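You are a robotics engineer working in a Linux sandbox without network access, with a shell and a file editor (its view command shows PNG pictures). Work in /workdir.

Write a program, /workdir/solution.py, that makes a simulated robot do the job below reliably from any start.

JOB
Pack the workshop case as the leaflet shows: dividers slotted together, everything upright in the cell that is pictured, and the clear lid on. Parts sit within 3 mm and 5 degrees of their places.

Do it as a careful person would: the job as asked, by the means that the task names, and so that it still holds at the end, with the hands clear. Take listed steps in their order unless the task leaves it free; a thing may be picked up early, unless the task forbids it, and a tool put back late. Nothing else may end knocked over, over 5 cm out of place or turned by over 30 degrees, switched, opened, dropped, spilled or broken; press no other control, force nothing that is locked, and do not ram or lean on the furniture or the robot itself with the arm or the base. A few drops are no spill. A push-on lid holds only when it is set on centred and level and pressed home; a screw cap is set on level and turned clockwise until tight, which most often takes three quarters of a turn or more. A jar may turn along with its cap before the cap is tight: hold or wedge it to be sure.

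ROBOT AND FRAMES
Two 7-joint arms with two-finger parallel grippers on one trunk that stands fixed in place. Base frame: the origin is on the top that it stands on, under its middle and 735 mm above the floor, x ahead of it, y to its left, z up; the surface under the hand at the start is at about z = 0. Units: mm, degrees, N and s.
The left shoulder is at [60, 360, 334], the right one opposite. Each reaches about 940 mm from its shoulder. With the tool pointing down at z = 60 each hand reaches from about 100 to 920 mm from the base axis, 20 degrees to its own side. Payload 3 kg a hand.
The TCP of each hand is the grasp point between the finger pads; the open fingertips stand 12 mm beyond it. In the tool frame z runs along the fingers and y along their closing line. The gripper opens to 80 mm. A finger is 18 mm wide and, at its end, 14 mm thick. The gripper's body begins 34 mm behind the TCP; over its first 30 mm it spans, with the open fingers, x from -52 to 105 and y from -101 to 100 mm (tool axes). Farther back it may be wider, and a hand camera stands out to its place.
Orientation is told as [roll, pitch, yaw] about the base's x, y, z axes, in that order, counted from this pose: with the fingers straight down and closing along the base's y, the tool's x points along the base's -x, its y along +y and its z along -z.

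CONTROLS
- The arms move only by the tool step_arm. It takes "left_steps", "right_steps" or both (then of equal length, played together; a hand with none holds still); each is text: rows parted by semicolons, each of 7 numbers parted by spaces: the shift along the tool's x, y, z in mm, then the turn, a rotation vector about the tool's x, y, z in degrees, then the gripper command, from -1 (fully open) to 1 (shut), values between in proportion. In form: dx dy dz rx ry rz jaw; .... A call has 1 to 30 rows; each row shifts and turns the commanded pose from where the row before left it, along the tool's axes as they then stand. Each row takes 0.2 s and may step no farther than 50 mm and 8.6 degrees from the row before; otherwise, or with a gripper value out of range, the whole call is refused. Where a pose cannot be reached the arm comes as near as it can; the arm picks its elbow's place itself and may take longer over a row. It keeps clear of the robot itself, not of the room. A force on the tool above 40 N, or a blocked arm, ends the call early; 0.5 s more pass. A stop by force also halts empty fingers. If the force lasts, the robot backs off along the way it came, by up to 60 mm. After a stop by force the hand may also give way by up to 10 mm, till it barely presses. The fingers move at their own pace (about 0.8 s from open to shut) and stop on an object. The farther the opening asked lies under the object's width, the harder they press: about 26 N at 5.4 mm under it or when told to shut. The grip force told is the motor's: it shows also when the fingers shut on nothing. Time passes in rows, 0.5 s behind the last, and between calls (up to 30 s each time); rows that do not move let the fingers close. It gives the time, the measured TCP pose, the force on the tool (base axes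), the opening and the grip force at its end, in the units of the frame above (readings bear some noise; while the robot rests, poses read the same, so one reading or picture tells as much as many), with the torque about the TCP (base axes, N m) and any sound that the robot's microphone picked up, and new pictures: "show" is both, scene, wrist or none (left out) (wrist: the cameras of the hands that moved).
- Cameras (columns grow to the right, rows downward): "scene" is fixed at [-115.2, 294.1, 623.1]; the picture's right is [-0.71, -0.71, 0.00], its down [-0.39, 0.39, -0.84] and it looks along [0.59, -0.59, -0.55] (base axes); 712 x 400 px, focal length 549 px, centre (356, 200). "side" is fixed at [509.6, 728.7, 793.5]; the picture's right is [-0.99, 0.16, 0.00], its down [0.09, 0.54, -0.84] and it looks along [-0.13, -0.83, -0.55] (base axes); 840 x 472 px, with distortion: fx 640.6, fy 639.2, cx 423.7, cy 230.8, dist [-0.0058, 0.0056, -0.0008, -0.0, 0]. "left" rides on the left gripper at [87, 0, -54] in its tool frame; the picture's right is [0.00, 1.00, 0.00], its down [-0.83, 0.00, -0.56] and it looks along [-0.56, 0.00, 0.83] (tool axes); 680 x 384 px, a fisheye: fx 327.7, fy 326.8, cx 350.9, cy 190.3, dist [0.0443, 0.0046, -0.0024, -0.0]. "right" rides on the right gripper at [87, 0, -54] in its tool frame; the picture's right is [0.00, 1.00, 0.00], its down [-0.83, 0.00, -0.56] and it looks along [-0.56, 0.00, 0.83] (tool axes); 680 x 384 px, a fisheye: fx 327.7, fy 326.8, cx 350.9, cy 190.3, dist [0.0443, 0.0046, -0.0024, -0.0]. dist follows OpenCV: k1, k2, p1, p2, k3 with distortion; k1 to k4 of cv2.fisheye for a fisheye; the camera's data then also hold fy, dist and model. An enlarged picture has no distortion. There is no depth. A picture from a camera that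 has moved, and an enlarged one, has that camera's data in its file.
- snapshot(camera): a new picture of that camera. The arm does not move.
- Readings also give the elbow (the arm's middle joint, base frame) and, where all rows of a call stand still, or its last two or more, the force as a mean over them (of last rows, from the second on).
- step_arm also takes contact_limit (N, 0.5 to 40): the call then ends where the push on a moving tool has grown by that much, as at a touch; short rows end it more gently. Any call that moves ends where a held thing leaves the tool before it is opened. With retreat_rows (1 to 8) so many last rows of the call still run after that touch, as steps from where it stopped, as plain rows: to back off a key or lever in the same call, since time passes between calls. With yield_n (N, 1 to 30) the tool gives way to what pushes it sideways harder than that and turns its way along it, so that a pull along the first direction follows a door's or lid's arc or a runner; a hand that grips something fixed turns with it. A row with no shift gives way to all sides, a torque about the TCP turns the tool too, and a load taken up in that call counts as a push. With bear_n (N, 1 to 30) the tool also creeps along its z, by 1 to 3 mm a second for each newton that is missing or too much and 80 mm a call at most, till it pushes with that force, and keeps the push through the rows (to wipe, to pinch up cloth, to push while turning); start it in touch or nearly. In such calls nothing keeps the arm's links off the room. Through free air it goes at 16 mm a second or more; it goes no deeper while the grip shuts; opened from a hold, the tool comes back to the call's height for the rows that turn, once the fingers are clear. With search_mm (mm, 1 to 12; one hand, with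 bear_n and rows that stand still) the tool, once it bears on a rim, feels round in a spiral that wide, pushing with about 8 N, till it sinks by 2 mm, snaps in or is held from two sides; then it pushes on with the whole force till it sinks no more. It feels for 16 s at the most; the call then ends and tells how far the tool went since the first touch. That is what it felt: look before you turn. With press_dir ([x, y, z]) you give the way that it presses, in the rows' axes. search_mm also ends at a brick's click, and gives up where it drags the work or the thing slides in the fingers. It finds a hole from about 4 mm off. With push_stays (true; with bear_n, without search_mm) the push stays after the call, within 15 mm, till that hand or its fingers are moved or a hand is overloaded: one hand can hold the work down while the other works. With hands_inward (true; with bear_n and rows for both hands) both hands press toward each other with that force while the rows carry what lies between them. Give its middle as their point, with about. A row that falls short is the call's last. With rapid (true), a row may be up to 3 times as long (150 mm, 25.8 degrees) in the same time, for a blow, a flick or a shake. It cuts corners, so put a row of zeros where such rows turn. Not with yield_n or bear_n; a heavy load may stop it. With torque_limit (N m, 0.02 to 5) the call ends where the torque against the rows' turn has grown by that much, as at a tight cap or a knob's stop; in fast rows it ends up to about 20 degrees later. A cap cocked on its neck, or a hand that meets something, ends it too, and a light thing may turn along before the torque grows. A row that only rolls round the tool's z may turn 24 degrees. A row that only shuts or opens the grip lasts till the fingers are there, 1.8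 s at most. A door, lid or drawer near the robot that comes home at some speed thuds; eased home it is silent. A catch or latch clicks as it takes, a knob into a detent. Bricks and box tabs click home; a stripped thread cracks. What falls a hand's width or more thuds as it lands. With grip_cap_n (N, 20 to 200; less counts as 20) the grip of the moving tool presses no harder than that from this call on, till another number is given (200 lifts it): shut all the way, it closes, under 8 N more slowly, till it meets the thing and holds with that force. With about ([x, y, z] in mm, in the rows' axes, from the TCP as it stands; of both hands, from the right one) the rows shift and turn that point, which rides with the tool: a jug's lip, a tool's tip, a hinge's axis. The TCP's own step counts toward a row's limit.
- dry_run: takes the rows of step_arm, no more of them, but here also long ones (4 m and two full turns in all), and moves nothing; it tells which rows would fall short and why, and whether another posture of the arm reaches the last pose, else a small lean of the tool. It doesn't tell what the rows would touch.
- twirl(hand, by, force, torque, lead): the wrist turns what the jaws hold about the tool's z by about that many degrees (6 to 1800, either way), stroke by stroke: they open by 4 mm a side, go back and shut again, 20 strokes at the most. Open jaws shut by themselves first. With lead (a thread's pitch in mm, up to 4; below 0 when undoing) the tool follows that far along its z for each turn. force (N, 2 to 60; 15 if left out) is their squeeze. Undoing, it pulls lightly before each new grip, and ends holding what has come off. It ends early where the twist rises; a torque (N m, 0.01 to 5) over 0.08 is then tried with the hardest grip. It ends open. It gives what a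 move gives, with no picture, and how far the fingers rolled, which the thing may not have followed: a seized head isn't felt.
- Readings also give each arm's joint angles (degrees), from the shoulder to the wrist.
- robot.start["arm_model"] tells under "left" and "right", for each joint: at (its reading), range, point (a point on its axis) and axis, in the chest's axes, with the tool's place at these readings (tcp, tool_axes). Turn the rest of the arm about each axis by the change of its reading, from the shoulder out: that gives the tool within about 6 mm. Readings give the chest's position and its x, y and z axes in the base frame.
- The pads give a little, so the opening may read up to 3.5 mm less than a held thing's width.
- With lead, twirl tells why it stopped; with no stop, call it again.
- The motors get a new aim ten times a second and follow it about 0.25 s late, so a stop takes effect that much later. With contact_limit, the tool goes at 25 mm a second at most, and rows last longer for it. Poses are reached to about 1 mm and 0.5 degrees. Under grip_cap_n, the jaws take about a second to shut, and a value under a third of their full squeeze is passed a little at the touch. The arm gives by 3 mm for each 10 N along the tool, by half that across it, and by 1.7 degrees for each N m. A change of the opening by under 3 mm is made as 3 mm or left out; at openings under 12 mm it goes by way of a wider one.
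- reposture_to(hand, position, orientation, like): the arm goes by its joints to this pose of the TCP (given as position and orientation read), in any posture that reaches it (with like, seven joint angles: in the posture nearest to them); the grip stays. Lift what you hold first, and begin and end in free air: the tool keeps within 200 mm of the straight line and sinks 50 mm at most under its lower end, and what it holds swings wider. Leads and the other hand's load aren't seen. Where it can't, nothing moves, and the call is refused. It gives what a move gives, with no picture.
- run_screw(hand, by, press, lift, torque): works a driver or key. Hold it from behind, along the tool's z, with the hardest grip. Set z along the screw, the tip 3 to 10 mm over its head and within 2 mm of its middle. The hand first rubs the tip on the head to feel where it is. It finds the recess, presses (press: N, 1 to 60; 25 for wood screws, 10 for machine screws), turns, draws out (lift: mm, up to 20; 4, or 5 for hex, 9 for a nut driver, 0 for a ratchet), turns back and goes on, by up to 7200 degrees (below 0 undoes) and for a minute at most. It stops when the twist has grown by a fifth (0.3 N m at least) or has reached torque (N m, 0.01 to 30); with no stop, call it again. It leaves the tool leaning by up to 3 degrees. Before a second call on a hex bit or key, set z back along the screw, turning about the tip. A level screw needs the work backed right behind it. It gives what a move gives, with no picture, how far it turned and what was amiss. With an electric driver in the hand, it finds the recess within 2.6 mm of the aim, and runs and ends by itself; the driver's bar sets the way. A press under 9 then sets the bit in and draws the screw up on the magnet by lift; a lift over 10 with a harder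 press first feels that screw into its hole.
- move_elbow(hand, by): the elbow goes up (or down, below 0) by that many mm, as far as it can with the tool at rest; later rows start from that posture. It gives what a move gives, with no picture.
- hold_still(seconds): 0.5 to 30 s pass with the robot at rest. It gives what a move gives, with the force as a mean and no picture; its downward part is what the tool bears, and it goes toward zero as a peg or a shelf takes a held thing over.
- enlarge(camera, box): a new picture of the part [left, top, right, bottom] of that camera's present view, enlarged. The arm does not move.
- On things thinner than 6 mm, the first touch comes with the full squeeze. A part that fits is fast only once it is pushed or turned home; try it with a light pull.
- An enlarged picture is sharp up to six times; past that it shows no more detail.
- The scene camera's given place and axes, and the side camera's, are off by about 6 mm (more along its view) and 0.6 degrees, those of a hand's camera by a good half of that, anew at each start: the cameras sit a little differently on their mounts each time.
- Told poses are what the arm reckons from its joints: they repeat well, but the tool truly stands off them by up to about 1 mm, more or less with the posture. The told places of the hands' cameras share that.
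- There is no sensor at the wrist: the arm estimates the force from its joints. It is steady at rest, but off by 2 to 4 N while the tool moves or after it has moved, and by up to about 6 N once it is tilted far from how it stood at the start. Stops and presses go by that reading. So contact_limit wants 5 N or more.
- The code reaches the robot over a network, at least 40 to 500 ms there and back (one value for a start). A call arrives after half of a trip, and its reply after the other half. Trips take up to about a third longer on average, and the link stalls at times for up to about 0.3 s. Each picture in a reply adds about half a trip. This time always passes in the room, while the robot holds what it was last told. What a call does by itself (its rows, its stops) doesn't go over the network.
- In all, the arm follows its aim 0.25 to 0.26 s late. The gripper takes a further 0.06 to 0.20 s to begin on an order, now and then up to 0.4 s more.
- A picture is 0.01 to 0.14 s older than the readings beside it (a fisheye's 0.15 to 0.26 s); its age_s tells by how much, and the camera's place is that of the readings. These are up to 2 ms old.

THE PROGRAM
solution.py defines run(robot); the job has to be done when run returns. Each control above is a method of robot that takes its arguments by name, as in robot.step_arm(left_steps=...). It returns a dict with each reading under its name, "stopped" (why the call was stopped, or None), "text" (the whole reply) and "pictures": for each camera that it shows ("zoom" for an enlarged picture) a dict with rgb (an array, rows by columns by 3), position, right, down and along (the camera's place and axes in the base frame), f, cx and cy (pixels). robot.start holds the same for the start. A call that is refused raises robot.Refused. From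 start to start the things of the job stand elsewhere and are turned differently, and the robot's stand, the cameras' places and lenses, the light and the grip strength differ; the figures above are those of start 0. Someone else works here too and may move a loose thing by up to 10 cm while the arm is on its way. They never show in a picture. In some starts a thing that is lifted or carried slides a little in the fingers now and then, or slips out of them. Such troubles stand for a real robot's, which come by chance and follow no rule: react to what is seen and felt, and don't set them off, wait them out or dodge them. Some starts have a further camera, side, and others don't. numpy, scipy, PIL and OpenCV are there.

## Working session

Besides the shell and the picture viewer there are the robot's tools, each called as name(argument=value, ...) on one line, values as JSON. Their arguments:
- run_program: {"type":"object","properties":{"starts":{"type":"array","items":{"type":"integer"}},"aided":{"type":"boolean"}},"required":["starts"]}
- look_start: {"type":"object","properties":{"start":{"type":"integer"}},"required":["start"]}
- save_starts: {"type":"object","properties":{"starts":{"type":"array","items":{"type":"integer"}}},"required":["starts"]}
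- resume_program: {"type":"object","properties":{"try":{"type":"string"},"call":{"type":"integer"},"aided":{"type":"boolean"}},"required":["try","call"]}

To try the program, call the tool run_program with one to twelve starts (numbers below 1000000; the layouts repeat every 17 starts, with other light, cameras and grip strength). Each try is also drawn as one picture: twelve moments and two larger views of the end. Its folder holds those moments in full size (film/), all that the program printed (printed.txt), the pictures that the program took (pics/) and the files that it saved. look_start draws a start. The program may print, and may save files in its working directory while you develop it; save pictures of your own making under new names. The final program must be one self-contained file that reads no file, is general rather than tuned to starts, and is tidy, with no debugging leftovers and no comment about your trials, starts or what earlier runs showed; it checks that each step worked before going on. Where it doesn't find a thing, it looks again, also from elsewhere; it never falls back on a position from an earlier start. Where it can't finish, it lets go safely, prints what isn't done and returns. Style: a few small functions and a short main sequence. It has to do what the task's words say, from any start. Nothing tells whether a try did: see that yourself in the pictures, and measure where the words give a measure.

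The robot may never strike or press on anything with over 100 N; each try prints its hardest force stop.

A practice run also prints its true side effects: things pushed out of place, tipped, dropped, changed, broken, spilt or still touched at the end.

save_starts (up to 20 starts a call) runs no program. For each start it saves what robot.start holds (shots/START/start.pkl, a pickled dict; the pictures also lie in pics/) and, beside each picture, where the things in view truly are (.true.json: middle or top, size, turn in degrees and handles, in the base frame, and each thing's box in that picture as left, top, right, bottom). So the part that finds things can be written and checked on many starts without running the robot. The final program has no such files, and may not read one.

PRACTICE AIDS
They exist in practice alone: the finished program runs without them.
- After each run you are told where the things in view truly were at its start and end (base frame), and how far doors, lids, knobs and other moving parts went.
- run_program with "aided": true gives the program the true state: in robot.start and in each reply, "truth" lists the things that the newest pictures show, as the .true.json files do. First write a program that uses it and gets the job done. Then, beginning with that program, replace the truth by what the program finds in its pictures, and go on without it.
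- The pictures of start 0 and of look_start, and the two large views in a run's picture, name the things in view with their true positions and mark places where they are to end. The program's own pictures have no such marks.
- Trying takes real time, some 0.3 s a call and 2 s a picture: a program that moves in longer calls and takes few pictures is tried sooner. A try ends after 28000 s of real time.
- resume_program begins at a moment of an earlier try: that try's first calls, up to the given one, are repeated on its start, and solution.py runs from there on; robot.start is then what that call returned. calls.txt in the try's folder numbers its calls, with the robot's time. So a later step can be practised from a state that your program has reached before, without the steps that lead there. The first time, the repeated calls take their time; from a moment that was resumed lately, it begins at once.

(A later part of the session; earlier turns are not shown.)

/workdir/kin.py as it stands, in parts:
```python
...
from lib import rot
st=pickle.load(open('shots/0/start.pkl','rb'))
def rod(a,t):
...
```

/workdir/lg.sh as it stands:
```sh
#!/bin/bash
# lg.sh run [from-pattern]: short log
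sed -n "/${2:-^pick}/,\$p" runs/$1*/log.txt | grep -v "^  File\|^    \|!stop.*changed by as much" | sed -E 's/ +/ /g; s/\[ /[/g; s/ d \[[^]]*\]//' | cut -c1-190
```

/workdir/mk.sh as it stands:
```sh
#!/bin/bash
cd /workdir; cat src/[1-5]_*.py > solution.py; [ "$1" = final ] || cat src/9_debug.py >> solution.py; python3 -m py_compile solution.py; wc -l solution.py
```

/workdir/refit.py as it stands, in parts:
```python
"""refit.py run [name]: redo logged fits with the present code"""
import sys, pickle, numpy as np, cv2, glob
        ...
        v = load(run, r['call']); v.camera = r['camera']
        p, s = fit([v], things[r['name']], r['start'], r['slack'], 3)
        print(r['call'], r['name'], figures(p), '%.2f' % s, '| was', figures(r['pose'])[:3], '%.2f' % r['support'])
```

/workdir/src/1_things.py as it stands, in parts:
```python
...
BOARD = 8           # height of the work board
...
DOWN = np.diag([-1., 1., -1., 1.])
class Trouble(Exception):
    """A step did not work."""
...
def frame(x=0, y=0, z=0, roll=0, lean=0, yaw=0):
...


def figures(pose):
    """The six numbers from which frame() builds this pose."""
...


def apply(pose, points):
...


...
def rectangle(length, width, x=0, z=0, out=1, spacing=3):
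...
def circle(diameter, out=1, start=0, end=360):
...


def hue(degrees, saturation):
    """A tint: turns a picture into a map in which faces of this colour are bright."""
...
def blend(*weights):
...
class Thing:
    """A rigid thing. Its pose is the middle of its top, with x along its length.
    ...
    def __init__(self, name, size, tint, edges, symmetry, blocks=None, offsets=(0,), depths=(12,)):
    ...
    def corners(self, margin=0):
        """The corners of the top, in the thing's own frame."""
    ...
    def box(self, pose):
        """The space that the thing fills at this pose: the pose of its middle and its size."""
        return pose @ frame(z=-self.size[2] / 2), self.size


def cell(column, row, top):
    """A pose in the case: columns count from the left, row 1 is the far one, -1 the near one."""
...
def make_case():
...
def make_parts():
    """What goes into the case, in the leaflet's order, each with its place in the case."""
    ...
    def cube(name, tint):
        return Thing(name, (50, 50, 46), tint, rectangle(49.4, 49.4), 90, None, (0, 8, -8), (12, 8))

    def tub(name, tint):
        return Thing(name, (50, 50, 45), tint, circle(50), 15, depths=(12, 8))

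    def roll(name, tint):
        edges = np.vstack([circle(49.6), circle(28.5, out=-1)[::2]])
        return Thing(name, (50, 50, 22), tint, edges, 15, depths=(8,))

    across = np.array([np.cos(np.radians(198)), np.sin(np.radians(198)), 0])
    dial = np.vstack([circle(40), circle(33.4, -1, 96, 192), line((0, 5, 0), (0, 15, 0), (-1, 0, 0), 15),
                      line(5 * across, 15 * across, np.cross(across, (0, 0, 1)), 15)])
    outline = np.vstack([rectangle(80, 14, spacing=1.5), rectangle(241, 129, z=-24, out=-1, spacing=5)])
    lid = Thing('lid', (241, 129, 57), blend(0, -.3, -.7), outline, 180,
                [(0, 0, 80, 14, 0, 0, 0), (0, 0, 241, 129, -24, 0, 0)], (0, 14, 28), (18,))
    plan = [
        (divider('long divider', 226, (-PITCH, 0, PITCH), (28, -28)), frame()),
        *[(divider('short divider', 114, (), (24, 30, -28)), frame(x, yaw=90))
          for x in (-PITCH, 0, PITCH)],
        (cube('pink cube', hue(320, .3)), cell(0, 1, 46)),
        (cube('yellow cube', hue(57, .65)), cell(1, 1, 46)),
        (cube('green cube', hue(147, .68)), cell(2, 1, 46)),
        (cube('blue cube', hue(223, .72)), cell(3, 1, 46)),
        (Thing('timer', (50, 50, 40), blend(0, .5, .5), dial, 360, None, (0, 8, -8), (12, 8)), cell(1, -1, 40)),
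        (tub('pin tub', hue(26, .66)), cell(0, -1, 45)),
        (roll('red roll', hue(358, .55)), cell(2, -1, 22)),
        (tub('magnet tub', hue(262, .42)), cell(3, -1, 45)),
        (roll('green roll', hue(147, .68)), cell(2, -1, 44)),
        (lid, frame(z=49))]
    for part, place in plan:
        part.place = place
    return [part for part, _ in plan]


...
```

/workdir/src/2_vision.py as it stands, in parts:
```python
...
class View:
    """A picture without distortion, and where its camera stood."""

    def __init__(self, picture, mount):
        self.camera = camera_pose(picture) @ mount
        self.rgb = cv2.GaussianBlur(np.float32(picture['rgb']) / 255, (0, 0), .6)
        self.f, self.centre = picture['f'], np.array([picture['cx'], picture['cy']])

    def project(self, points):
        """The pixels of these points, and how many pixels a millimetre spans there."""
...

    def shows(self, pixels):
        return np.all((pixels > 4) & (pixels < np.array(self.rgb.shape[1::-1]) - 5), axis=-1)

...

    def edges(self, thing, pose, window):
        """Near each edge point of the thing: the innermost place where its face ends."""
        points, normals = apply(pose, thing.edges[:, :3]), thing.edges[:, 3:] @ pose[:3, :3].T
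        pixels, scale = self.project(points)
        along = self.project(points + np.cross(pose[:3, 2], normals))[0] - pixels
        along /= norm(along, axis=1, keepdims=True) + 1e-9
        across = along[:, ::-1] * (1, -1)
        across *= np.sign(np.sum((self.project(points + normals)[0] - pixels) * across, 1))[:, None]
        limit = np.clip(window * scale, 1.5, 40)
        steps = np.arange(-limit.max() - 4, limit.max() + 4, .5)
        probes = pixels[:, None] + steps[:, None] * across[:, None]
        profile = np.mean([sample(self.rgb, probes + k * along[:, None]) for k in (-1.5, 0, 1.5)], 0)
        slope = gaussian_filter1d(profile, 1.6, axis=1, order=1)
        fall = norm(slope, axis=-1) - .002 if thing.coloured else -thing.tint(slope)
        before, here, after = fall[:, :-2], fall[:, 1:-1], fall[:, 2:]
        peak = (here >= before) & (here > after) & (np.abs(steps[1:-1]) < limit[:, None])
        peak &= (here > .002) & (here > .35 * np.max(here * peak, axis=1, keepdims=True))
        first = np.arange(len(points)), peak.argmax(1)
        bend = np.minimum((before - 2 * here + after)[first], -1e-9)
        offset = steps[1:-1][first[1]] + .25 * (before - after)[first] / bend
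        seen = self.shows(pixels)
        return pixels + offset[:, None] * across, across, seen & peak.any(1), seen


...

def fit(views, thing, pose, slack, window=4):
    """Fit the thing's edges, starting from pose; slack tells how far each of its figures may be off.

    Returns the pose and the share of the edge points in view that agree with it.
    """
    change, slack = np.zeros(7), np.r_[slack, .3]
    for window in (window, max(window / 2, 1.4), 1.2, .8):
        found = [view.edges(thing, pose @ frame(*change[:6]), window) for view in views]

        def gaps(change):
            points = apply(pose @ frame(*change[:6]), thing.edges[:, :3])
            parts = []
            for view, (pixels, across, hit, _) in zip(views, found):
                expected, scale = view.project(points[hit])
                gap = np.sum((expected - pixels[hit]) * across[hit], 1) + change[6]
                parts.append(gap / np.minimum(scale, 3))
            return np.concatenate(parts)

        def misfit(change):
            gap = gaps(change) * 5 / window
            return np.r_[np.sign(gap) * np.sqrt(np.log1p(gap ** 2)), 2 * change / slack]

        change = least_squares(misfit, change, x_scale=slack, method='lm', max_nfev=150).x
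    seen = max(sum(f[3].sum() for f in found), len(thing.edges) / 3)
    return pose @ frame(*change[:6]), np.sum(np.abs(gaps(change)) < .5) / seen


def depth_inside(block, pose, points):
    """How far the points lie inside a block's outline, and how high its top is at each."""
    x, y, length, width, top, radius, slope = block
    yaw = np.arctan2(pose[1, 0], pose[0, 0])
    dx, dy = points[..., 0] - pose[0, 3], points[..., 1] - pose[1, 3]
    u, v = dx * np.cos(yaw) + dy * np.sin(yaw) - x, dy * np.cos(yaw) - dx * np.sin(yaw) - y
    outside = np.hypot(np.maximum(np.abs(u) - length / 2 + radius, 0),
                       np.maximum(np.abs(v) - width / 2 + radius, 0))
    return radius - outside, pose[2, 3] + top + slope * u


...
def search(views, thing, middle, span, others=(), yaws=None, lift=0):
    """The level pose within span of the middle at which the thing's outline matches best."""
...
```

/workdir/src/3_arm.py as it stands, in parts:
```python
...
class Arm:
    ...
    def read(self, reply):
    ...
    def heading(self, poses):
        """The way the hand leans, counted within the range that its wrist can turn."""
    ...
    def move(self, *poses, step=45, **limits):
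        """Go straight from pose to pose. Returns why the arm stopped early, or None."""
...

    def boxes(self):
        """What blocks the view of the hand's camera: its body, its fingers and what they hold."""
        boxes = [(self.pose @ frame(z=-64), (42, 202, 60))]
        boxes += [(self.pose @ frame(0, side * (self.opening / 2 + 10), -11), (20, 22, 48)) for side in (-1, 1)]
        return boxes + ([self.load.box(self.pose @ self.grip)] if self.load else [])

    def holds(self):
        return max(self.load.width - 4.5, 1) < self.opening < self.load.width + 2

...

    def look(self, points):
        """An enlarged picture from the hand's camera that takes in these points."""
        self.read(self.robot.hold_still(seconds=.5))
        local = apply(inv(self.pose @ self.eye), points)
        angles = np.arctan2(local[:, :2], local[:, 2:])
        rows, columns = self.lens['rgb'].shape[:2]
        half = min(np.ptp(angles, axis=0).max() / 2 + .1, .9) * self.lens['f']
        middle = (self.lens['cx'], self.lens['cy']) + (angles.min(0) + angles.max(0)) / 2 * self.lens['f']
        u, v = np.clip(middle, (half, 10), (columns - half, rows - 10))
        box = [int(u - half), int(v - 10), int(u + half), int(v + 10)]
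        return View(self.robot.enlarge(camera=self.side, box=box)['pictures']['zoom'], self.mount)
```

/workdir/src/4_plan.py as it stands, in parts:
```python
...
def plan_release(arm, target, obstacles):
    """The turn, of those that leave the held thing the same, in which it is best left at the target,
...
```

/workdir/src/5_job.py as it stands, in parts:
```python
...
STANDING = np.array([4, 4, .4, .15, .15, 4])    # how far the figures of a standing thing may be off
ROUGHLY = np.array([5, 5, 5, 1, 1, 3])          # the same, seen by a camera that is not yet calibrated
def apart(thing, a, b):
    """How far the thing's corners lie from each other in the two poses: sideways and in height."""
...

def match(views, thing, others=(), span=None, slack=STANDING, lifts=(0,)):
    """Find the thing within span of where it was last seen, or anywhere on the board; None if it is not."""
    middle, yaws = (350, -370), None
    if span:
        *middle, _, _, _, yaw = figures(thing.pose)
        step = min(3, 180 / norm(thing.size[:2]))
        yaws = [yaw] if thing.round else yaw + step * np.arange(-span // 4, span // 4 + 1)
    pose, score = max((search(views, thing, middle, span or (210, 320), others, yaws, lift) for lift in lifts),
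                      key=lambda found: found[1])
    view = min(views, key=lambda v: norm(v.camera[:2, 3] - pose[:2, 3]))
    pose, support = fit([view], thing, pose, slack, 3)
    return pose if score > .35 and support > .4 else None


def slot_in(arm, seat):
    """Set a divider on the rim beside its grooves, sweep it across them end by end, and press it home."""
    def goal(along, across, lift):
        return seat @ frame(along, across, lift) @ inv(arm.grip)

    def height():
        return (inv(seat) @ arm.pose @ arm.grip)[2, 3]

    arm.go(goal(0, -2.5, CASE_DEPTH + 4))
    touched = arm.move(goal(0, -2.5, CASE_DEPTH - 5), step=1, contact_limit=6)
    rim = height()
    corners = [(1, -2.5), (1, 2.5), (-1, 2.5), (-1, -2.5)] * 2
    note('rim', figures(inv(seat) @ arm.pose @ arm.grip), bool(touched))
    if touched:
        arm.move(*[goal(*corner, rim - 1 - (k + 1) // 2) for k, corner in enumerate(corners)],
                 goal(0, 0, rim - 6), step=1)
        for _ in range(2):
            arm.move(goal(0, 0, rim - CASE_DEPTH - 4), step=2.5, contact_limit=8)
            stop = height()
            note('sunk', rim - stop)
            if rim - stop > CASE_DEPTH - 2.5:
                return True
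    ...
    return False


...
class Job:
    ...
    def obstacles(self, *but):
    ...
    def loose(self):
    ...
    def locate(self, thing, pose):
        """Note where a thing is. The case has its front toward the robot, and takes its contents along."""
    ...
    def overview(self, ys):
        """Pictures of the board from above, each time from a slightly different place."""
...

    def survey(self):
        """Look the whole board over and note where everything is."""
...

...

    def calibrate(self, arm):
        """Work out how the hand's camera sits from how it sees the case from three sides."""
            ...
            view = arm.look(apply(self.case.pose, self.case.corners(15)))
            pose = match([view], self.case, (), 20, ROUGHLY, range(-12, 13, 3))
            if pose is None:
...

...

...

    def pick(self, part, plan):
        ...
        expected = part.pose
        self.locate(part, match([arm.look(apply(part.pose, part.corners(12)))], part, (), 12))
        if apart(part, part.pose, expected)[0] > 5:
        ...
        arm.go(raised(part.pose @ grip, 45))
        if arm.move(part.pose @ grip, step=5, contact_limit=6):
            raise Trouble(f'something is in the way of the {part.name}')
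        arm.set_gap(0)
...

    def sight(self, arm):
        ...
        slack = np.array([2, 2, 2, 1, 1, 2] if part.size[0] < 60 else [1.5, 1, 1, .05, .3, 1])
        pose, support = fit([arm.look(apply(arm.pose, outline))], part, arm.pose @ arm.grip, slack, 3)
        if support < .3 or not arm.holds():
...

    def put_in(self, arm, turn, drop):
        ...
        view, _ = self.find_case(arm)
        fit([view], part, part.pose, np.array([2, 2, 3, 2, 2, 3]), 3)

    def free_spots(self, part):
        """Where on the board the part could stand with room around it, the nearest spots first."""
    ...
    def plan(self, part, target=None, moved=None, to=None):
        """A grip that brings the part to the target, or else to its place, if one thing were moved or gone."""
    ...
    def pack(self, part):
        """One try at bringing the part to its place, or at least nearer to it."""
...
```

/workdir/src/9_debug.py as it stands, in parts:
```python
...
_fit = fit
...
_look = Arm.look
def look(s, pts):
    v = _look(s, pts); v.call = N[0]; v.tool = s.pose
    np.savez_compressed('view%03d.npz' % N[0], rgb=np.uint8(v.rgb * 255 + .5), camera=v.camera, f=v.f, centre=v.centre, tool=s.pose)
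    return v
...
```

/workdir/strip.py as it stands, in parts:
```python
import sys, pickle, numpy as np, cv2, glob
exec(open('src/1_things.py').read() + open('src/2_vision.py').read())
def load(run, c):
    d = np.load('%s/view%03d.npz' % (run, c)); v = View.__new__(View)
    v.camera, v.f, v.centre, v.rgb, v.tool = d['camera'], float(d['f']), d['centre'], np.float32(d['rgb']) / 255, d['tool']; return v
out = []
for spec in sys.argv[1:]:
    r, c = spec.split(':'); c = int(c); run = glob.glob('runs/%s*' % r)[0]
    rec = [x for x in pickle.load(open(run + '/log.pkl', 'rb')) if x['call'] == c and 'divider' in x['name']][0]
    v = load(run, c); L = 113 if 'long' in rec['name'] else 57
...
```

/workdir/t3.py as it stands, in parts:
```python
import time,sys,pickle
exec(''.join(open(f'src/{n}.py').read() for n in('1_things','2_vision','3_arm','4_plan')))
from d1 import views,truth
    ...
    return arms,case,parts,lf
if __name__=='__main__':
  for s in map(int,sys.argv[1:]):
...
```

View /workdir/v/a.png

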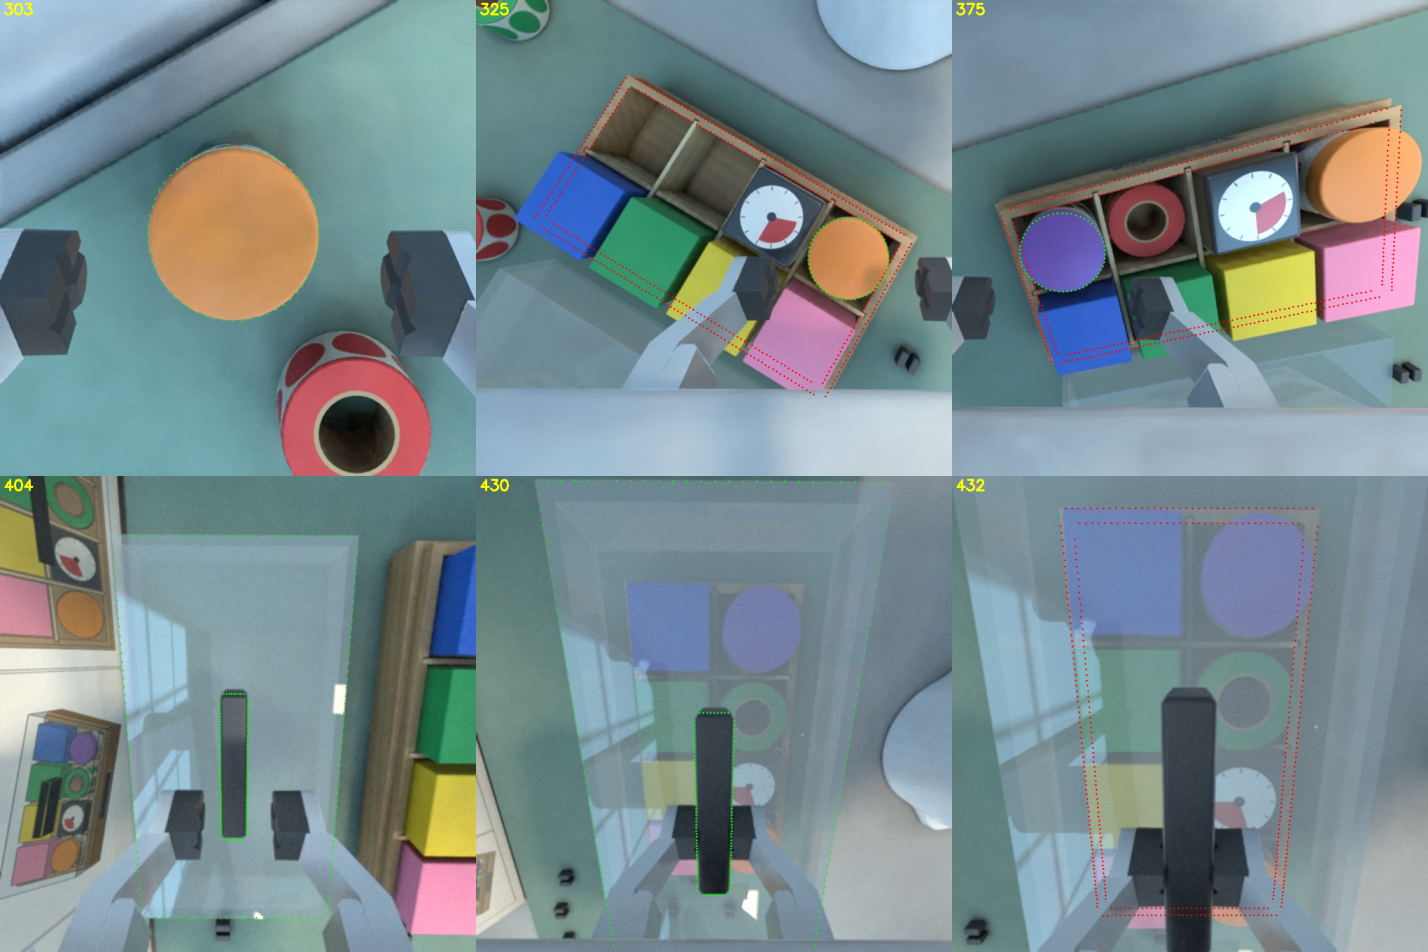

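```bash
cd /workdir && cat > sizes.py <<'EOF'
"""mean outward offset (mm) of the found edges from the model, with z held at truth"""
import sys, pickle, numpy as np, cv2, glob, re
exec(open('src/1_things.py').read() + open('src/2_vision.py').read())
np.set_printoptions(precision=2, suppress=True, linewidth=200)
things = {t.name: t for t in [make_case()] + make_parts()}
def load(run, c):
    d = np.load('%s/view%03d.npz' % (run, c)); v = View.__new__(View)
    v.camera, v.f, v.centre, v.rgb, v.tool = d['camera'], float(d['f']), d['centre'], np.float32(d['rgb']) / 255, d['tool']; return v
res = {}
for run in sum([glob.glob('runs/%s*' % a) for a in sys.argv[1:]], []):
  for r in pickle.load(open(run + '/log.pkl', 'rb')):
    t = things[r['name']]
    if r.get('quiet') or t.size[0] > 60 and t.name != 'lid': continue
    v = load(run, r['call']); z = r['pose'][2, 3]
    if r['score'] > 0: top = BOARD + t.size[2]; kind = 'pick'
    elif r['slack'][2] == 3: top = 42 + t.place[2, 3]; kind = 'placed'
    else: continue
    f = figures(r['pose']); eye = v.camera[:3, 3]; p = eye + (f[:3] - eye) * (top - eye[2]) / (z - eye[2])
    pose = frame(*p, yaw=f[5]); px, ac, hit, seen = v.edges(t, pose, 1.5)
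    pts = apply(pose, t.edges[:, :3]); e, sc = v.project(pts); n = t.edges[:, 3:] @ pose[:3, :3].T
    per = np.sum((v.project(pts + n)[0] - e) * ac, 1); g = np.sum((px - e) * ac, 1) / per
    outer = hit & (np.sum(t.edges[:, :2] * t.edges[:, 3:5], 1) > 0)
    A = np.c_[np.ones(len(g)), t.edges[:, 3:5]]
    x = least_squares(lambda x: (A @ x - g)[outer], np.zeros(3), loss='cauchy', f_scale=.15).x
    inner = hit & ~outer
    res.setdefault(t.name, []).append('%s %.2f%s' % (kind, x[0], ' in %.2f' % np.median((g - A[:, 1:] @ x[1:])[inner]) if inner.sum() > 10 else ''))
for k, v in res.items(): print(k, '|', '; '.join(v))
EOF
python3 sizes.py 017 018; python3 -c "
import json
d=json.load(open('/workdir/shots/7/pics/000_scene.true.json')); d=d['things'] if isinstance(d,dict) else d
for t in d:
    if any(w in t['name'] for w in ('tub','roll','timer','lid','board')): print({k:v for k,v in t.items() if k!='box'})"
```

```text
pink cube | pick -0.12; placed 0.11; pick -0.10; placed 0.17
yellow cube | pick 0.14; placed 0.13; pick 0.12; placed 0.16
green cube | pick -0.09; placed 0.01; pick -0.07; placed 0.08
blue cube | pick 0.15; pick -0.09; pick 0.20; pick 0.22; placed 0.19
timer | pick 0.13 in -0.08; placed 0.16 in 0.01
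pin tub | pick -0.28; placed -0.32
red roll | pick -0.02 in -0.04; placed -0.48 in -0.07
magnet tub | pick -0.52; placed -0.36
green roll | pick -0.39 in -0.09; placed -0.20 in -0.09
lid | pick -0.34 in 0.17; pick -0.32 in 0.22
{'name': 'pin tub', 'centre': [409.0, -632.0, 31.0], 'size': [50.0, 50.0, 45.0], 'yaw': -90.0, 'tilt': 0, 'foot_top_z': [8.0, 53.0]}
{'name': 'timer', 'centre': [327.0, -550.0, 28.0], 'size': [50.0, 50.0, 40.0], 'yaw': -90.0, 'tilt': 0, 'foot_top_z': [8.0, 48.0]}
{'name': 'magnet tub', 'centre': [232.0, -102.0, 31.0], 'size': [50.0, 50.0, 45.0], 'yaw': -90.0, 'tilt': 0, 'foot_top_z': [8.0, 53.0]}
{'name': 'red sticker roll', 'centre': [409.0, -550.0, 19.0], 'size': [50.0, 50.0, 22.0], 'yaw': -90.0, 'tilt': 0, 'foot_top_z': [8.0, 30.0]}
{'name': 'green sticker roll', 'centre': [242.0, -632.0, 19.0], 'size': [50.0, 50.0, 22.0], 'yaw': -90.0, 'tilt': 0, 'foot_top_z': [8.0, 30.0]}
{'name': 'clear lid', 'centre': [467.0, -370.0, 37.0], 'size': [241.0, 129.0, 57.0], 'yaw': -90.0, 'tilt': 0, 'foot_top_z': [8.0, 65.0]}
```

```bash
cd /workdir && python3 - <<'EOF'
s=open('src/1_things.py').read()
s=s.replace("rectangle(49.4, 49.4)","rectangle(49.6, 49.6)").replace("circle(50), 15","circle(49.3), 15").replace("circle(49.6), circle(28.5","circle(49.1), circle(28.6")
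s=s.replace("rectangle(80, 14, spacing=1.5)","rectangle(79.4, 13.4, spacing=1.5)")
s=s.replace('''        """The space that the thing fills at this pose: the pose of its middle and its size."""
        return pose @ frame(z=-self.size[2] / 2), self.size
''','''        """What cannot be seen through when the thing has this pose: the pose of its middle, and its size."""
        height = -self.blocks[-1][4] or self.size[2]
        return pose @ frame(z=-height / 2), (*self.blocks[0][2:4], height)
''')
t='''        (Thing('timer', (50, 50, 40), blend(0, .5, .5), dial, 360, None, (0, 8, -8), (12, 8)), cell(1, -1, 40)),
'''
u='''        (tub('pin tub', hue(26, .66)), cell(0, -1, 45)),
'''
assert t+u in s
s=s.replace(t+u,u+t)
open('src/1_things.py','w').write(s)

s=open('src/2_vision.py').read()
a=s.index("    def shows("); b=s.index("    def edges(")
s=s[:a]+'''    def past(self, boxes, points):
        """Whether the camera sees these points past all the boxes."""
        clear = np.full(points.shape[:-1], True)
        for pose, size in boxes:
            eye, ends = apply(inv(pose), self.camera[None, :3, 3]), apply(inv(pose), points)
            low, high = ((side * np.array(size) - eye) / (ends - eye) for side in (-.5, .5))
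            clear &= np.minimum(low, high).max(-1) > np.minimum(np.maximum(low, high).min(-1), 1)
        return clear

    def cover(self, boxes):
        """Leave out the parts of the picture that these boxes hide."""
        rays = (np.mgrid[2:self.rgb.shape[1]:4, 2:self.rgb.shape[0]:4].transpose(1, 2, 0) - self.centre) / self.f
        free = self.past(boxes, apply(self.camera, 1000 * np.dstack([rays, np.ones(rays.shape[:2])])))
        self.free = np.pad(free[1:-1, 1:-1], 1)

    def shows(self, pixels):
        cells = np.clip(pixels / 4, 0, np.array(self.free.shape) - 1).astype(int)
        return self.free[cells[..., 0], cells[..., 1]]

    def share(self, thing, pose):
        """How much of the thing's outline is in view."""
        return self.shows(self.project(apply(pose, thing.edges[:, :3]))[0]).mean()

'''+s[b:]
s=s.replace("def __init__(self, picture, mount):","def __init__(self, picture, mount, boxes):").replace("np.array([picture['cx'], picture['cy']])\n","np.array([picture['cx'], picture['cy']])\n        self.cover(boxes)\n")
a=s.index("def fit("); b=s.index("def depth_inside")
s=s[:a]+'''def fit(view, thing, pose, slack, window=3):
    """Fit the thing's edges, starting from pose; slack tells how far each of its figures may be off.

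    Returns the pose and its support: the share of the edge points in view that agree with it,
    among those that run lengthwise or those that run across, whichever is less.
    """
    def gaps(change):
        expected, scale = view.project(apply(pose @ frame(*change[:6]), thing.edges[:, :3]))
        return (np.sum((expected - pixels) * across, 1) + change[6]) / np.minimum(scale, 3)

    def misfit(change):
        gap = gaps(change)[hit] * 5 / window
        return np.r_[np.sign(gap) * np.sqrt(np.log1p(gap ** 2)), 2 * change / slack]

    change, slack = np.zeros(7), np.r_[slack, .3]
    for window in (window, max(window / 2, 1.4), 1.2, .8):
        pixels, across, hit, seen = view.edges(thing, pose @ frame(*change[:6]), window)
        change = least_squares(misfit, change, x_scale=slack, method='lm', max_nfev=150).x
    agree, ends = hit & (np.abs(gaps(change)) < .5), np.abs(thing.edges[:, 3]) > .7
    support = min(agree[group].sum() / max(seen[group].sum(), group.sum() / 4) for group in (ends, ~ends))
    return pose @ frame(*change[:6]), support


'''+s[b:]
open('src/2_vision.py','w').write(s)

s=open('src/3_arm.py').read()
a=s.index("    def boxes("); b=s.index("    def holds(")
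s=s[:a]+s[b:]
s=s.replace("    def look(self, points):","    def look(self, points, at_load=False):")
s=s.replace('''        return View(self.robot.enlarge(camera=self.side, box=box)['pictures']['zoom'], self.mount)
''','''        hand = [(self.pose @ frame(z=-64), (42, 202, 60))]
        hand += [(self.pose @ frame(0, side * (self.opening / 2 + 10), -11), (18, 19, 46)) for side in (-1, 1)]
        if self.load and not at_load:
            hand.append(self.load.box(self.pose @ self.grip))
        return View(self.robot.enlarge(camera=self.side, box=box)['pictures']['zoom'], self.mount, hand)
''')
open('src/3_arm.py','w').write(s)

s=open('src/5_job.py').read()
a=s.index("def match("); b=s.index("def slot_in(")
s=s[:a]+'''def find(views, thing, others=(), slack=STANDING, lifts=(0,)):
    """Find the thing anywhere on the board; None if it is not there."""
    pose, score = max((search(views, thing, (350, -370), (210, 320), others, None, lift) for lift in lifts),
                      key=lambda found: found[1])
    view = min(views, key=lambda v: norm(v.camera[:2, 3] - pose[:2, 3]) - 1000 * v.share(thing, pose))
    return fit(view, thing, pose, slack)[0] if score > .3 else None


def refind(view, thing, span, slack=STANDING, lifts=(0,)):
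    """Measure the thing within span of where it was last seen; None if it is not there."""
    *middle, _, _, _, yaw = figures(thing.pose)
    yaws = [yaw] if thing.round else yaw + min(3, 180 / norm(thing.size[:2])) * np.arange(-span // 4, span // 4 + 1)
    pose, _ = max((search([view], thing, middle, span, (), yaws, lift) for lift in lifts), key=lambda found: found[1])
    pose, support = fit(view, thing, pose, slack)
    return pose if support > .4 else None


'''+s[b:]
a=s.index("    def survey("); b=s.index("    def calibrate(")
s=s[:a]+'''    def case_seen(self, view):
        """The case with only those of its edges that the parts in it do not hide."""
        case = copy(self.case)
        if self.packed:
            boxes = [part.box(part.pose) for part in self.packed if part.width > 5]
            case.edges = case.edges[view.past(boxes, apply(case.pose, case.edges[:, :3]))]
        return case

    def survey(self):
        """Look the whole board over and note where everything is."""
        self.surveys += 1
        if not self.right.calibrated:
            self.locate(self.case, find(self.overview([-370]), self.case, (), ROUGHLY, (-6, 0, 6)))
            self.calibrate(self.right)
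        views = self.overview([-540, -370, -200])
        if self.leaflet.pose is None:
            self.leaflet.pose = search(views, self.leaflet, (550, -370), 80, (), np.arange(-15, 15, .5))[0]
        self.locate(self.case, find(views, self.case_seen(views[1])))
        found = [self.case]
        for part in self.loose():
            pose = find(views, part, found)
            if pose is not None or part.pose is None:
                self.locate(part, pose)
                found.append(part)
            else:
                note('lost', part.name)
        if self.area is None:
            self.area = np.vstack([apply(thing.pose, thing.corners()) for thing in found])[:, :2]

    def find_case(self, arm):
        """Measure the case from close by; returns the view and how far the case has moved."""
        view, expected = arm.look(apply(self.case.pose, self.case.corners())), self.case.pose
        self.locate(self.case, refind(view, self.case_seen(view), 8))
        return view, apart(self.case, self.case.pose, expected)[0]

'''+s[b:]
s=s.replace("match([view], self.case, (), 20, ROUGHLY, range(-12, 13, 3))","refind(view, self.case, 20, ROUGHLY, range(-12, 13, 3))")
s=s.replace("match([arm.look(apply(part.pose, part.corners(12)))], part, (), 12)","refind(arm.look(apply(part.pose, part.corners(12))), part, 12)")
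s=s.replace("fit([arm.look(apply(arm.pose, outline))], part, arm.pose @ arm.grip, slack, 3)","fit(arm.look(apply(arm.pose, outline), True), part, arm.pose @ arm.grip, slack)")
s=s.replace("fit([view], part, part.pose, np.array([2, 2, 3, 2, 2, 3]), 3)","fit(view, part, part.pose, np.array([2, 2, 3, 2, 2, 3]))")
s=s.replace('''        if arm.move(part.pose @ grip, step=5, contact_limit=6):
''','''        if arm.move(part.pose @ grip, step=5, contact_limit=7):
            note('short', (arm.pose - part.pose @ grip)[:3, 3])
        if (arm.pose - part.pose @ grip)[2, 3] > 3:
''')
open('src/5_job.py','w').write(s)

s=open('src/9_debug.py').read()
s=s.replace("def fit(views, thing, pose, slack, window=4):\n    p, s = _fit(views, thing, pose, slack, window)","def fit(view, thing, pose, slack, window=3):\n    p, s = _fit(view, thing, pose, slack, window); views = [view]")
s=s.replace("def look(s, pts):\n    v = _look(s, pts)","def look(s, *a):\n    v = _look(s, *a)").replace("tool=s.pose)","tool=s.pose, free=v.free)")
open('src/9_debug.py','w').write(s)
for f in ('ov.py','refit.py','sizes.py','strip.py'):
    s=open(f).read().replace("d['tool']; return v","d['tool']; v.free = d['free'] if 'free' in d else np.pad(np.ones((168, 168), bool), 1); return v").replace("fit([v],","fit(v,")
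    open(f,'w').write(s)
EOF
./mk.sh; cat > mc.py <<'EOF'
"""offline planner check: mc.py n seed [move]"""
import time, sys, pickle, random
exec(''.join(open(f'src/{n}.py').read() for n in ('1_things', '2_vision', '3_arm', '4_plan', '5_job')))
note = lambda *a: None
class Rb: pass
START = pickle.load(open('shots/0/start.pkl', 'rb'))
B = {0: (307, -370, 0), 1: (250, -363, 1), 2: (287, -369, 1.3), 3: (298, -374, 1.6), 4: (263, -375, 1.9), 5: (290, -375, .9)}
LF = {0: (544, -371, 0), 1: (521, -373, 5.5), 2: (545, -370, 0), 3: (545, -370, 0), 4: (527, -362, -2), 5: (546, -393, 0)}
N = dict(zip(['case', 'long divider', 's0', 's1', 's2', 'pink cube', 'yellow cube', 'green cube', 'blue cube', 'timer', 'pin tub', 'red roll', 'magnet tub', 'green roll', 'lid'],
 [(307,-370,90),(402,-205,0),(457,-105,0),(457,-155,0),(322,-155,0),(492,-550,0),(327,-632,0),(242,-550,0),(492,-632,0),(327,-550,-90),(409,-632,0),(409,-550,0),(232,-102,0),(242,-632,0),(467,-370,-90)]))
class Sim(Job):
    def use(s, arm): pass
    def pick(s, part, plan):
        arm = plan.arm; arm.pose = part.pose @ frame(yaw=plan.twist) @ plan.grip; arm.load = part; arm.grip = inv(plan.grip)
        s.out.append('%s %s ψ%.0f θ%.0f' % (part.name[:7], arm.side[0], arm.heading(arm.pose), figures(arm.pose @ DOWN)[4])); s.tick()
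    def put_in(s, arm, turn, drop):
        p = arm.load; p.pose = s.case.pose @ p.place @ turn; s.packed.append(p); arm.load = None
        s.out[-1] += '→%.0f d%.0f' % (arm.heading(p.pose @ inv(arm.grip)), drop); s.tick()
    def set_down(s, arm, spots=()):
        part = arm.load
        if part.width < 5: s.out.append('DIVIDER DOWN'); raise Trouble('divider')
        for spot in chain(spots, s.free_spots(part)):
            turn, drop = plan_release(arm, spot, s.obstacles()) or (None, np.inf)
            if drop < 1: part.pose = spot @ turn; arm.load = None; s.out[-1] += '→ASIDE%s' % spot[:2, 3].round(); return
        raise Trouble('no room')
    def tick(s):
        s.n += 1
        if s.n != s.when: return
        for _ in range(300):
            th = random.choice([s.case] * 3 + [t for t in s.loose() if t.width > 5])
            a, d = random.uniform(0, 6.283), random.uniform(28, 100)
            pose = frame(d * np.cos(a), d * np.sin(a)) @ th.pose @ frame(yaw=random.uniform(-4, 4))
            g = np.array(list(product(np.linspace(-.5, .5, 60) * (th.size[0] + 6), np.linspace(-.5, .5, 30) * (th.size[1] + 6), [0]))); g = apply(pose, g)
            loc = apply(inv(s.board), g)
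            if np.any(np.abs(loc[:, 0] - 60) > 175) or np.any(np.abs(loc[:, 1]) > 320): continue
            if any(np.any(depth_inside((0, 0, *o.size[:2], 0, 0, 0), o.pose, g)[0] >= 0) for o in [s.case] + s.loose() if o is not th): continue
            if np.any(depth_inside(s.leaflet.blocks[0], s.leaflet.pose, g)[0] >= 0): continue
            s.locate(th, pose); s.out.append('<%s to %s>' % (th.name, pose[:2, 3].round())); return
def trial(lay, when):
    rb = Rb(); rb.start = START; j = Sim(rb); j.out = []; j.n = 0; j.when = when; k = 0
    j.board = frame(*B[lay][:2], yaw=B[lay][2])
    for th in [j.case] + j.parts:
        n = N[th.name] if th.name in N else N['s%d' % k]; k += th.name not in N
        th.pose = j.board @ frame(n[0] - 307, n[1] + 370, 8 + th.size[2], yaw=n[2] + 180 * (th is j.case))
    j.leaflet.pose = frame(*LF[lay][:2], yaw=LF[lay][2]); j.area = np.vstack([apply(t.pose, t.corners()) for t in [j.case] + j.parts])[:, :2]
    j.n = -1; j.tick()
    for p in j.parts:
        for _ in range(5):
            try: j.pack(p)
            except Trouble as t: j.out.append('TROUBLE ' + str(t)); return False, j.out
            if p in j.packed: break
        else: j.out.append('LOOP ' + p.name); return False, j.out
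    return True, j.out
if __name__ == '__main__':
    if len(sys.argv) == 1:
        for lay in range(6):
            t0 = time.time(); ok, out = trial(lay, -5); print(lay, ok, '; '.join(out), '%.0fs' % (time.time() - t0))
    else:
        random.seed(int(sys.argv[2])); bad = 0
        for i in range(int(sys.argv[1])):
            lay = random.choice([0] * 6 + [1, 2, 3, 4, 5]); t0 = time.time(); ok, out = trial(lay, random.choice([0, 0, 1, 1, 2] + list(range(28))))
            if not ok or time.time() - t0 > 25: bad += not ok; print(i, 'L', lay, ok, [o for o in out if o[0] == '<'], out[-3:], '%.0fs' % (time.time() - t0), flush=True)
        print('bad', bad)
EOF
OMP_NUM_THREADS=1 python3 mc.py
```

```text
951 solution.py
0 True long di l ψ-180 θ16→-270 d0; short d r ψ0 θ16→-0 d0; short d r ψ0 θ16→-0 d0; short d r ψ0 θ16→-0 d0; pink cu r ψ0 θ16→-0 d0; yellow  r ψ90 θ36→90 d0; green c r ψ0 θ16→-0 d14; blue cu r ψ-90 θ0→ASIDE[ 496. -620.]; blue cu r ψ-90 θ4→-0 d14; pin tub r ψ60 θ36→30 d0; timer r ψ0 θ24→-0 d18; red rol r ψ0 θ24→-0 d28; magnet  r ψ-30 θ20→-30 d0; green r r ψ60 θ36→30 d6; lid l ψ-270 θ24→-270 d0 5s
1 True long di l ψ-179 θ16→-269 d0; short d r ψ1 θ24→1 d0; short d r ψ1 θ24→1 d0; short d r ψ1 θ24→1 d0; pink cu r ψ1 θ24→1 d0; yellow  r ψ-89 θ0→ASIDE[ 422. -554.]; yellow  r ψ91 θ24→1 d14; green c r ψ1 θ32→1 d14; blue cu r ψ91 θ28→1 d14; pin tub r ψ61 θ36→31 d0; timer r ψ1 θ36→1 d18; red rol r ψ1 θ40→1 d28; magnet  r ψ-14 θ32→-14 d0; green r r ψ46 θ52→46 d13; lid l ψ-269 θ16→-269 d0 7s
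2 True long di l ψ-179 θ16→-269 d0; short d r ψ1 θ16→1 d0; short d r ψ1 θ16→1 d0; short d r ψ1 θ16→1 d0; pink cu r ψ1 θ16→1 d0; yellow  r ψ91 θ32→1 d14; green c r ψ1 θ20→1 d14; blue cu r ψ84 θ28→-89 d0; pin tub r ψ61 θ32→31 d0; timer r ψ1 θ28→1 d18; red rol r ψ1 θ28→1 d28; magnet  r ψ-29 θ24→-29 d0; green r r ψ46 θ44→46 d6; lid l ψ-269 θ16→-269 d0 3s
3 True long di l ψ-178 θ16→-268 d0; short d r ψ2 θ16→2 d0; short d r ψ2 θ16→2 d0; short d r ψ2 θ16→2 d0; pink cu r ψ2 θ16→2 d0; yellow  r ψ92 θ40→92 d0; green c r ψ2 θ16→2 d14; blue cu r ψ-88 θ0→ASIDE[ 480. -638.]; blue cu r ψ92 θ40→-88 d0; pin tub r ψ62 θ36→32 d0; timer r ψ2 θ28→2 d18; red rol r ψ-13 θ24→-13 d28; magnet  r ψ-28 θ20→-28 d0; green r r ψ62 θ40→47 d5; lid l ψ-268 θ20→-268 d0 5s
4 True long di l ψ-178 θ16→-268 d0; short d r ψ2 θ20→2 d0; short d r ψ2 θ20→2 d0; short d r ψ2 θ20→2 d0; pink cu r ψ2 θ20→2 d0; yellow  r ψ85 θ32→2 d14; green c r ψ2 θ28→2 d14; blue cu r ψ92 θ36→-88 d0; pin tub r ψ62 θ36→32 d0; timer r ψ2 θ36→2 d18; red rol r ψ2 θ36→2 d27; magnet  r ψ-13 θ28→-13 d0; green r r ψ-88 θ0→ASIDE[ 203. -627.]; green r r ψ47 θ44→32 d6; lid l ψ-268 θ16→-268 d0 3s
5 True long di l ψ-179 θ16→-269 d0; short d r ψ1 θ16→1 d0; short d r ψ1 θ16→1 d0; short d r ψ1 θ16→1 d0; pink cu r ψ1 θ16→1 d0; yellow  r ψ91 θ36→1 d13; green c r ψ1 θ20→1 d14; blue cu r ψ-96 θ0→ASIDE[ 475. -638.]; blue cu r ψ98 θ32→-89 d0; pin tub r ψ61 θ36→31 d0; timer r ψ1 θ28→1 d18; red rol r ψ1 θ28→1 d28; magnet  r ψ-29 θ24→-29 d0; green r r ψ61 θ52→61 d13; lid l ψ-269 θ20→-269 d0 4s
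```

run_program(starts=[1,4,8], aided=true)

```text
start 1: the program ran to its end; ended at 382 s after 127 calls; force stops 0; side effects: none; picture: runs/019_start1/film.png
truly, at the start (base frame, mm): workshop case middle [250.0, -363.0, 25.0], turned -89.0 degrees; long divider middle [343.0, -197.0, 22.0], turned 1.0 degrees; short divider middle [397.0, -146.0, 22.0], turned 1.0 degrees; short divider middle [396.0, -96.0, 22.0], turned 1.0 degrees; short divider middle [262.0, -148.0, 22.0], turned 1.0 degrees; pink note cube middle [437.0, -541.0, 31.0], turned -89.0 degrees; yellow note cube middle [273.0, -625.0, 31.0], turned -89.0 degrees; green note cube middle [187.0, -544.0, 31.0], turned -89.0 degrees; blue note cube middle [438.0, -623.0, 31.0], turned -89.0 degrees; pin tub middle [355.0, -624.0, 31.0], turned -89.0 degrees; timer middle [272.0, -543.0, 28.0], turned -89.0 degrees; magnet tub middle [171.0, -96.0, 31.0], turned -89.0 degrees; red sticker roll middle [354.0, -542.0, 19.0], turned -89.0 degrees; green sticker roll middle [188.0, -626.0, 19.0], turned -89.0 degrees; clear lid middle [410.0, -361.0, 37.0], turned -89.0 degrees; blue ink cartridge middle [487.0, 15.0, 60.0], turned -90.0 degrees
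truly, at the end (base frame, mm): workshop case middle [250.0, -363.0, 25.0], turned -89.0 degrees; long divider middle [343.0, -197.0, 22.0], turned 1.0 degrees; short divider middle [397.0, -146.0, 22.0], turned 1.0 degrees; short divider middle [396.0, -96.0, 22.0], turned 1.0 degrees; short divider middle [262.0, -148.0, 22.0], turned 1.0 degrees; pink note cube middle [437.0, -541.0, 31.0], turned -89.0 degrees; yellow note cube middle [273.0, -625.0, 31.0], turned -89.0 degrees; green note cube middle [187.0, -544.0, 31.0], turned -89.0 degrees; blue note cube middle [438.0, -623.0, 31.0], turned -89.0 degrees; pin tub middle [355.0, -624.0, 31.0], turned -89.0 degrees; timer middle [272.0, -543.0, 28.0], turned -89.0 degrees; magnet tub middle [171.0, -96.0, 31.0], turned -89.0 degrees; red sticker roll middle [354.0, -542.0, 19.0], turned -89.0 degrees; green sticker roll middle [188.0, -626.0, 19.0], turned -89.0 degrees; clear lid middle [410.0, -361.0, 37.0], turned -89.0 degrees; red barrel middle [487.0, 265.0, 55.0], turned -90.0 degrees
the left arm did not get where it should: None
the left arm did not get where it should: None
the left arm did not get where it should: None
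the left arm did not get where it should: None
the left arm did not get where it should: None
the left arm did not get where it should: None
the left arm did not get where it should: None
the left arm did not get where it should: None

start 4: the program ran to its end; ended at 371 s after 142 calls; force stops 0; side effects: none; picture: runs/019_start4/film.png
truly, at the start (base frame, mm): workshop case middle [263.0, -375.0, 25.0], turned -88.0 degrees; long divider middle [353.0, -207.0, 22.0], turned 2.0 degrees; short divider middle [407.0, -156.0, 22.0], turned 2.0 degrees; short divider middle [406.0, -106.0, 22.0], turned 2.0 degrees; short divider middle [272.0, -160.0, 22.0], turned 2.0 degrees; pink note cube middle [453.0, -550.0, 31.0], turned -88.0 degrees; yellow note cube middle [291.0, -636.0, 31.0], turned -88.0 degrees; green note cube middle [204.0, -557.0, 31.0], turned -88.0 degrees; blue note cube middle [456.0, -631.0, 31.0], turned -88.0 degrees; pin tub middle [373.0, -634.0, 31.0], turned -88.0 degrees; timer middle [289.0, -554.0, 28.0], turned -88.0 degrees; magnet tub middle [181.0, -109.0, 31.0], turned -88.0 degrees; red sticker roll middle [370.0, -552.0, 19.0], turned -88.0 degrees; green sticker roll middle [206.0, -639.0, 19.0], turned -88.0 degrees; clear lid middle [423.0, -370.0, 37.0], turned -88.0 degrees; blue ink cartridge middle [487.0, 15.0, 60.0], turned -90.0 degrees
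truly, at the end (base frame, mm): workshop case middle [263.0, -375.0, 25.0], turned -88.0 degrees; long divider middle [353.0, -207.0, 22.0], turned 2.0 degrees; short divider middle [407.0, -156.0, 22.0], turned 2.0 degrees; short divider middle [406.0, -106.0, 22.0], turned 2.0 degrees; short divider middle [272.0, -160.0, 22.0], turned 2.0 degrees; pink note cube middle [453.0, -550.0, 31.0], turned -88.0 degrees; yellow note cube middle [291.0, -636.0, 31.0], turned -88.0 degrees; green note cube middle [204.0, -557.0, 31.0], turned -88.0 degrees; blue note cube middle [456.0, -631.0, 31.0], turned -88.0 degrees; pin tub middle [373.0, -634.0, 31.0], turned -88.0 degrees; timer middle [289.0, -554.0, 28.0], turned -88.0 degrees; magnet tub middle [181.0, -109.0, 31.0], turned -88.0 degrees; red sticker roll middle [370.0, -552.0, 19.0], turned -88.0 degrees; green sticker roll middle [206.0, -639.0, 19.0], turned -88.0 degrees; clear lid middle [423.0, -370.0, 37.0], turned -88.0 degrees; red barrel middle [487.0, 265.0, 55.0], turned -90.0 degrees
the left arm did not get where it should: None
the left arm did not get where it should: None
the left arm did not get where it should: None
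the left arm did not get where it should: None
the left arm did not get where it should: None
the left arm did not get where it should: None
the left arm did not get where it should: None
the left arm did not get where it should: None

start 8: the program ran to its end; ended at 567 s after 424 calls; force stops 0; side effects: none; picture: runs/019_start8/film.png
truly, at the start (base frame, mm): workshop case middle [307.0, -370.0, 25.0], turned -90.0 degrees; long divider middle [402.0, -205.0, 22.0], turned 0.0 degrees; short divider middle [457.0, -155.0, 22.0], turned 0.0 degrees; short divider middle [457.0, -105.0, 22.0], turned 0.0 degrees; short divider middle [322.0, -155.0, 22.0], turned 0.0 degrees; pink note cube middle [492.0, -550.0, 31.0], turned -90.0 degrees; yellow note cube middle [327.0, -632.0, 31.0], turned -90.0 degrees; green note cube middle [242.0, -550.0, 31.0], turned -90.0 degrees; blue note cube middle [492.0, -632.0, 31.0], turned -90.0 degrees; pin tub middle [409.0, -632.0, 31.0], turned -90.0 degrees; timer middle [327.0, -550.0, 28.0], turned -90.0 degrees; magnet tub middle [232.0, -102.0, 31.0], turned -90.0 degrees; red sticker roll middle [409.0, -550.0, 19.0], turned -90.0 degrees; green sticker roll middle [242.0, -632.0, 19.0], turned -90.0 degrees; clear lid middle [467.0, -370.0, 37.0], turned -90.0 degrees; blue ink cartridge middle [487.0, 15.0, 60.0], turned -90.0 degrees
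truly, at the end (base frame, mm): workshop case middle [305.0, -371.0, 25.0], turned -91.0 degrees; long divider middle [305.0, -371.0, 28.0], turned -91.0 degrees; short divider middle [306.0, -314.0, 28.0], turned 0.0 degrees; short divider middle [305.0, -427.0, 28.0], turned 0.0 degrees; short divider middle [305.0, -370.0, 28.0], turned -1.0 degrees; pink note cube middle [335.0, -286.0, 37.0], turned -90.0 degrees; yellow note cube middle [333.0, -342.0, 37.0], turned -91.0 degrees; green note cube middle [332.0, -399.0, 37.0], turned -91.0 degrees; blue note cube middle [332.0, -455.0, 37.0], turned -1.0 degrees; pin tub middle [277.0, -286.0, 37.0], turned -150.0 degrees; timer middle [277.0, -342.0, 34.0], turned -90.0 degrees; magnet tub middle [276.0, -455.0, 37.0], turned -93.0 degrees; red sticker roll middle [278.0, -399.0, 25.0], turned -76.0 degrees; green sticker roll middle [277.0, -398.0, 47.0], turned -119.0 degrees; clear lid middle [305.0, -371.0, 63.0], turned -90.0 degrees; red barrel middle [487.0, 265.0, 55.0], turned -90.0 degrees
the case is not where it was looked for
```

```bash
cd /workdir && ./lg.sh 019_start8 "^pick.*lid" | cut -c1-160; grep -c . runs/019_start8/log.txt; grep "short \[\|sound\|TROUBLE" runs/019_start8/log.txt | cut -c1-150; ./lg.sh 019_start1 | head -8; ./lg.sh 019_start4 | head -6; tail -1 runs/019_start4/log.txt; grep -n "reach" kin.py | head
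```

```text
pick [call 389 t 517] lid left yaw -270 lean 24 off [0. 0.] twist 0
 fit 393 lid [467.12 -369.63 65.8 -0.51 0.13 90.36] sup 0.63 score 0.60 TRUE [467.0, -370.0] top 65.0 yaw -90.0 tilt 0
put_in [call 398 t 535] left lid gap 14.0 yaw -271 drop 0.0
 fit 401 lid [304.61 -370.22 128.4 0.03 0.14 89.74] sup 0.93 score 0.00 TRUE [304.0, -370.0] top 130.0 yaw -90.0 tilt 0
 fit 403 case [305.64 -371.42 43.5 0.05 -0.05 -90.29] sup 0.61 score 0.26 TRUE [305.0, -371.0] top 42.0 yaw -91.0 tilt 0
 fit 406 lid [305.77 -372.34 108.58 0.11 0.07 89.77] sup 0.97 score 0.00 TRUE [305.0, -372.0] top 110.0 yaw -90.0 tilt 0
 fit 408 case [305.56 -371.46 43.43 0.02 0.15 -90.28] sup 0.77 score 0.22 TRUE [305.0, -371.0] top 42.0 yaw -91.0 tilt 0
 note left [0.04 -0.03 -2.25 0.05 0.01 -0.01] 0.0
 note press [0.03 0.77 -2.05 0.14 -0.09 0.05] [-0.7, 0.5, -2.0]
 note press [0.33 0.77 -2.05 0.14 -0.09 0.05] [0.7, -0.9, -3.3]
 note press [0.13 0.77 -2.05 0.14 -0.09 0.05] [0.1, -0.8, -2.6]
 fit 421 case [312.89 -379.61 42.23 0.01 -0.06 -90.32] sup 0.35 score 0.20 TRUE [305.0, -371.0] top 42.0 yaw -91.0 tilt 0
 TROUBLE call 421 the case is not where it was looked for
END t 566.8 calls 424 real 667
178
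   TROUBLE call 421 the case is not where it was looked for
pick [call 24 t 47] long divider left yaw -180 lean 16 off [-28. 0.] twist 0
calibrate [call 24 t 47] left None gap 80.0
 TROUBLE call 26 the left arm did not get where it should: None
survey [call 28 t 76]
pick [call 38 t 92] long divider left yaw -180 lean 16 off [-28. 0.] twist 0
calibrate [call 38 t 92] left None gap 80.0
 TROUBLE call 40 the left arm did not get where it should: None
survey [call 42 t 121]
pick [call 24 t 42] long divider left yaw -178 lean 16 off [-28. 0.] twist 0
calibrate [call 24 t 42] left None gap 79.9
 TROUBLE call 26 the left arm did not get where it should: None
survey [call 28 t 69]
pick [call 38 t 83] long divider left yaw -178 lean 16 off [-28. 0.] twist 0
calibrate [call 38 t 83] left None gap 79.9
END t 370.8 calls 142 real 349
```

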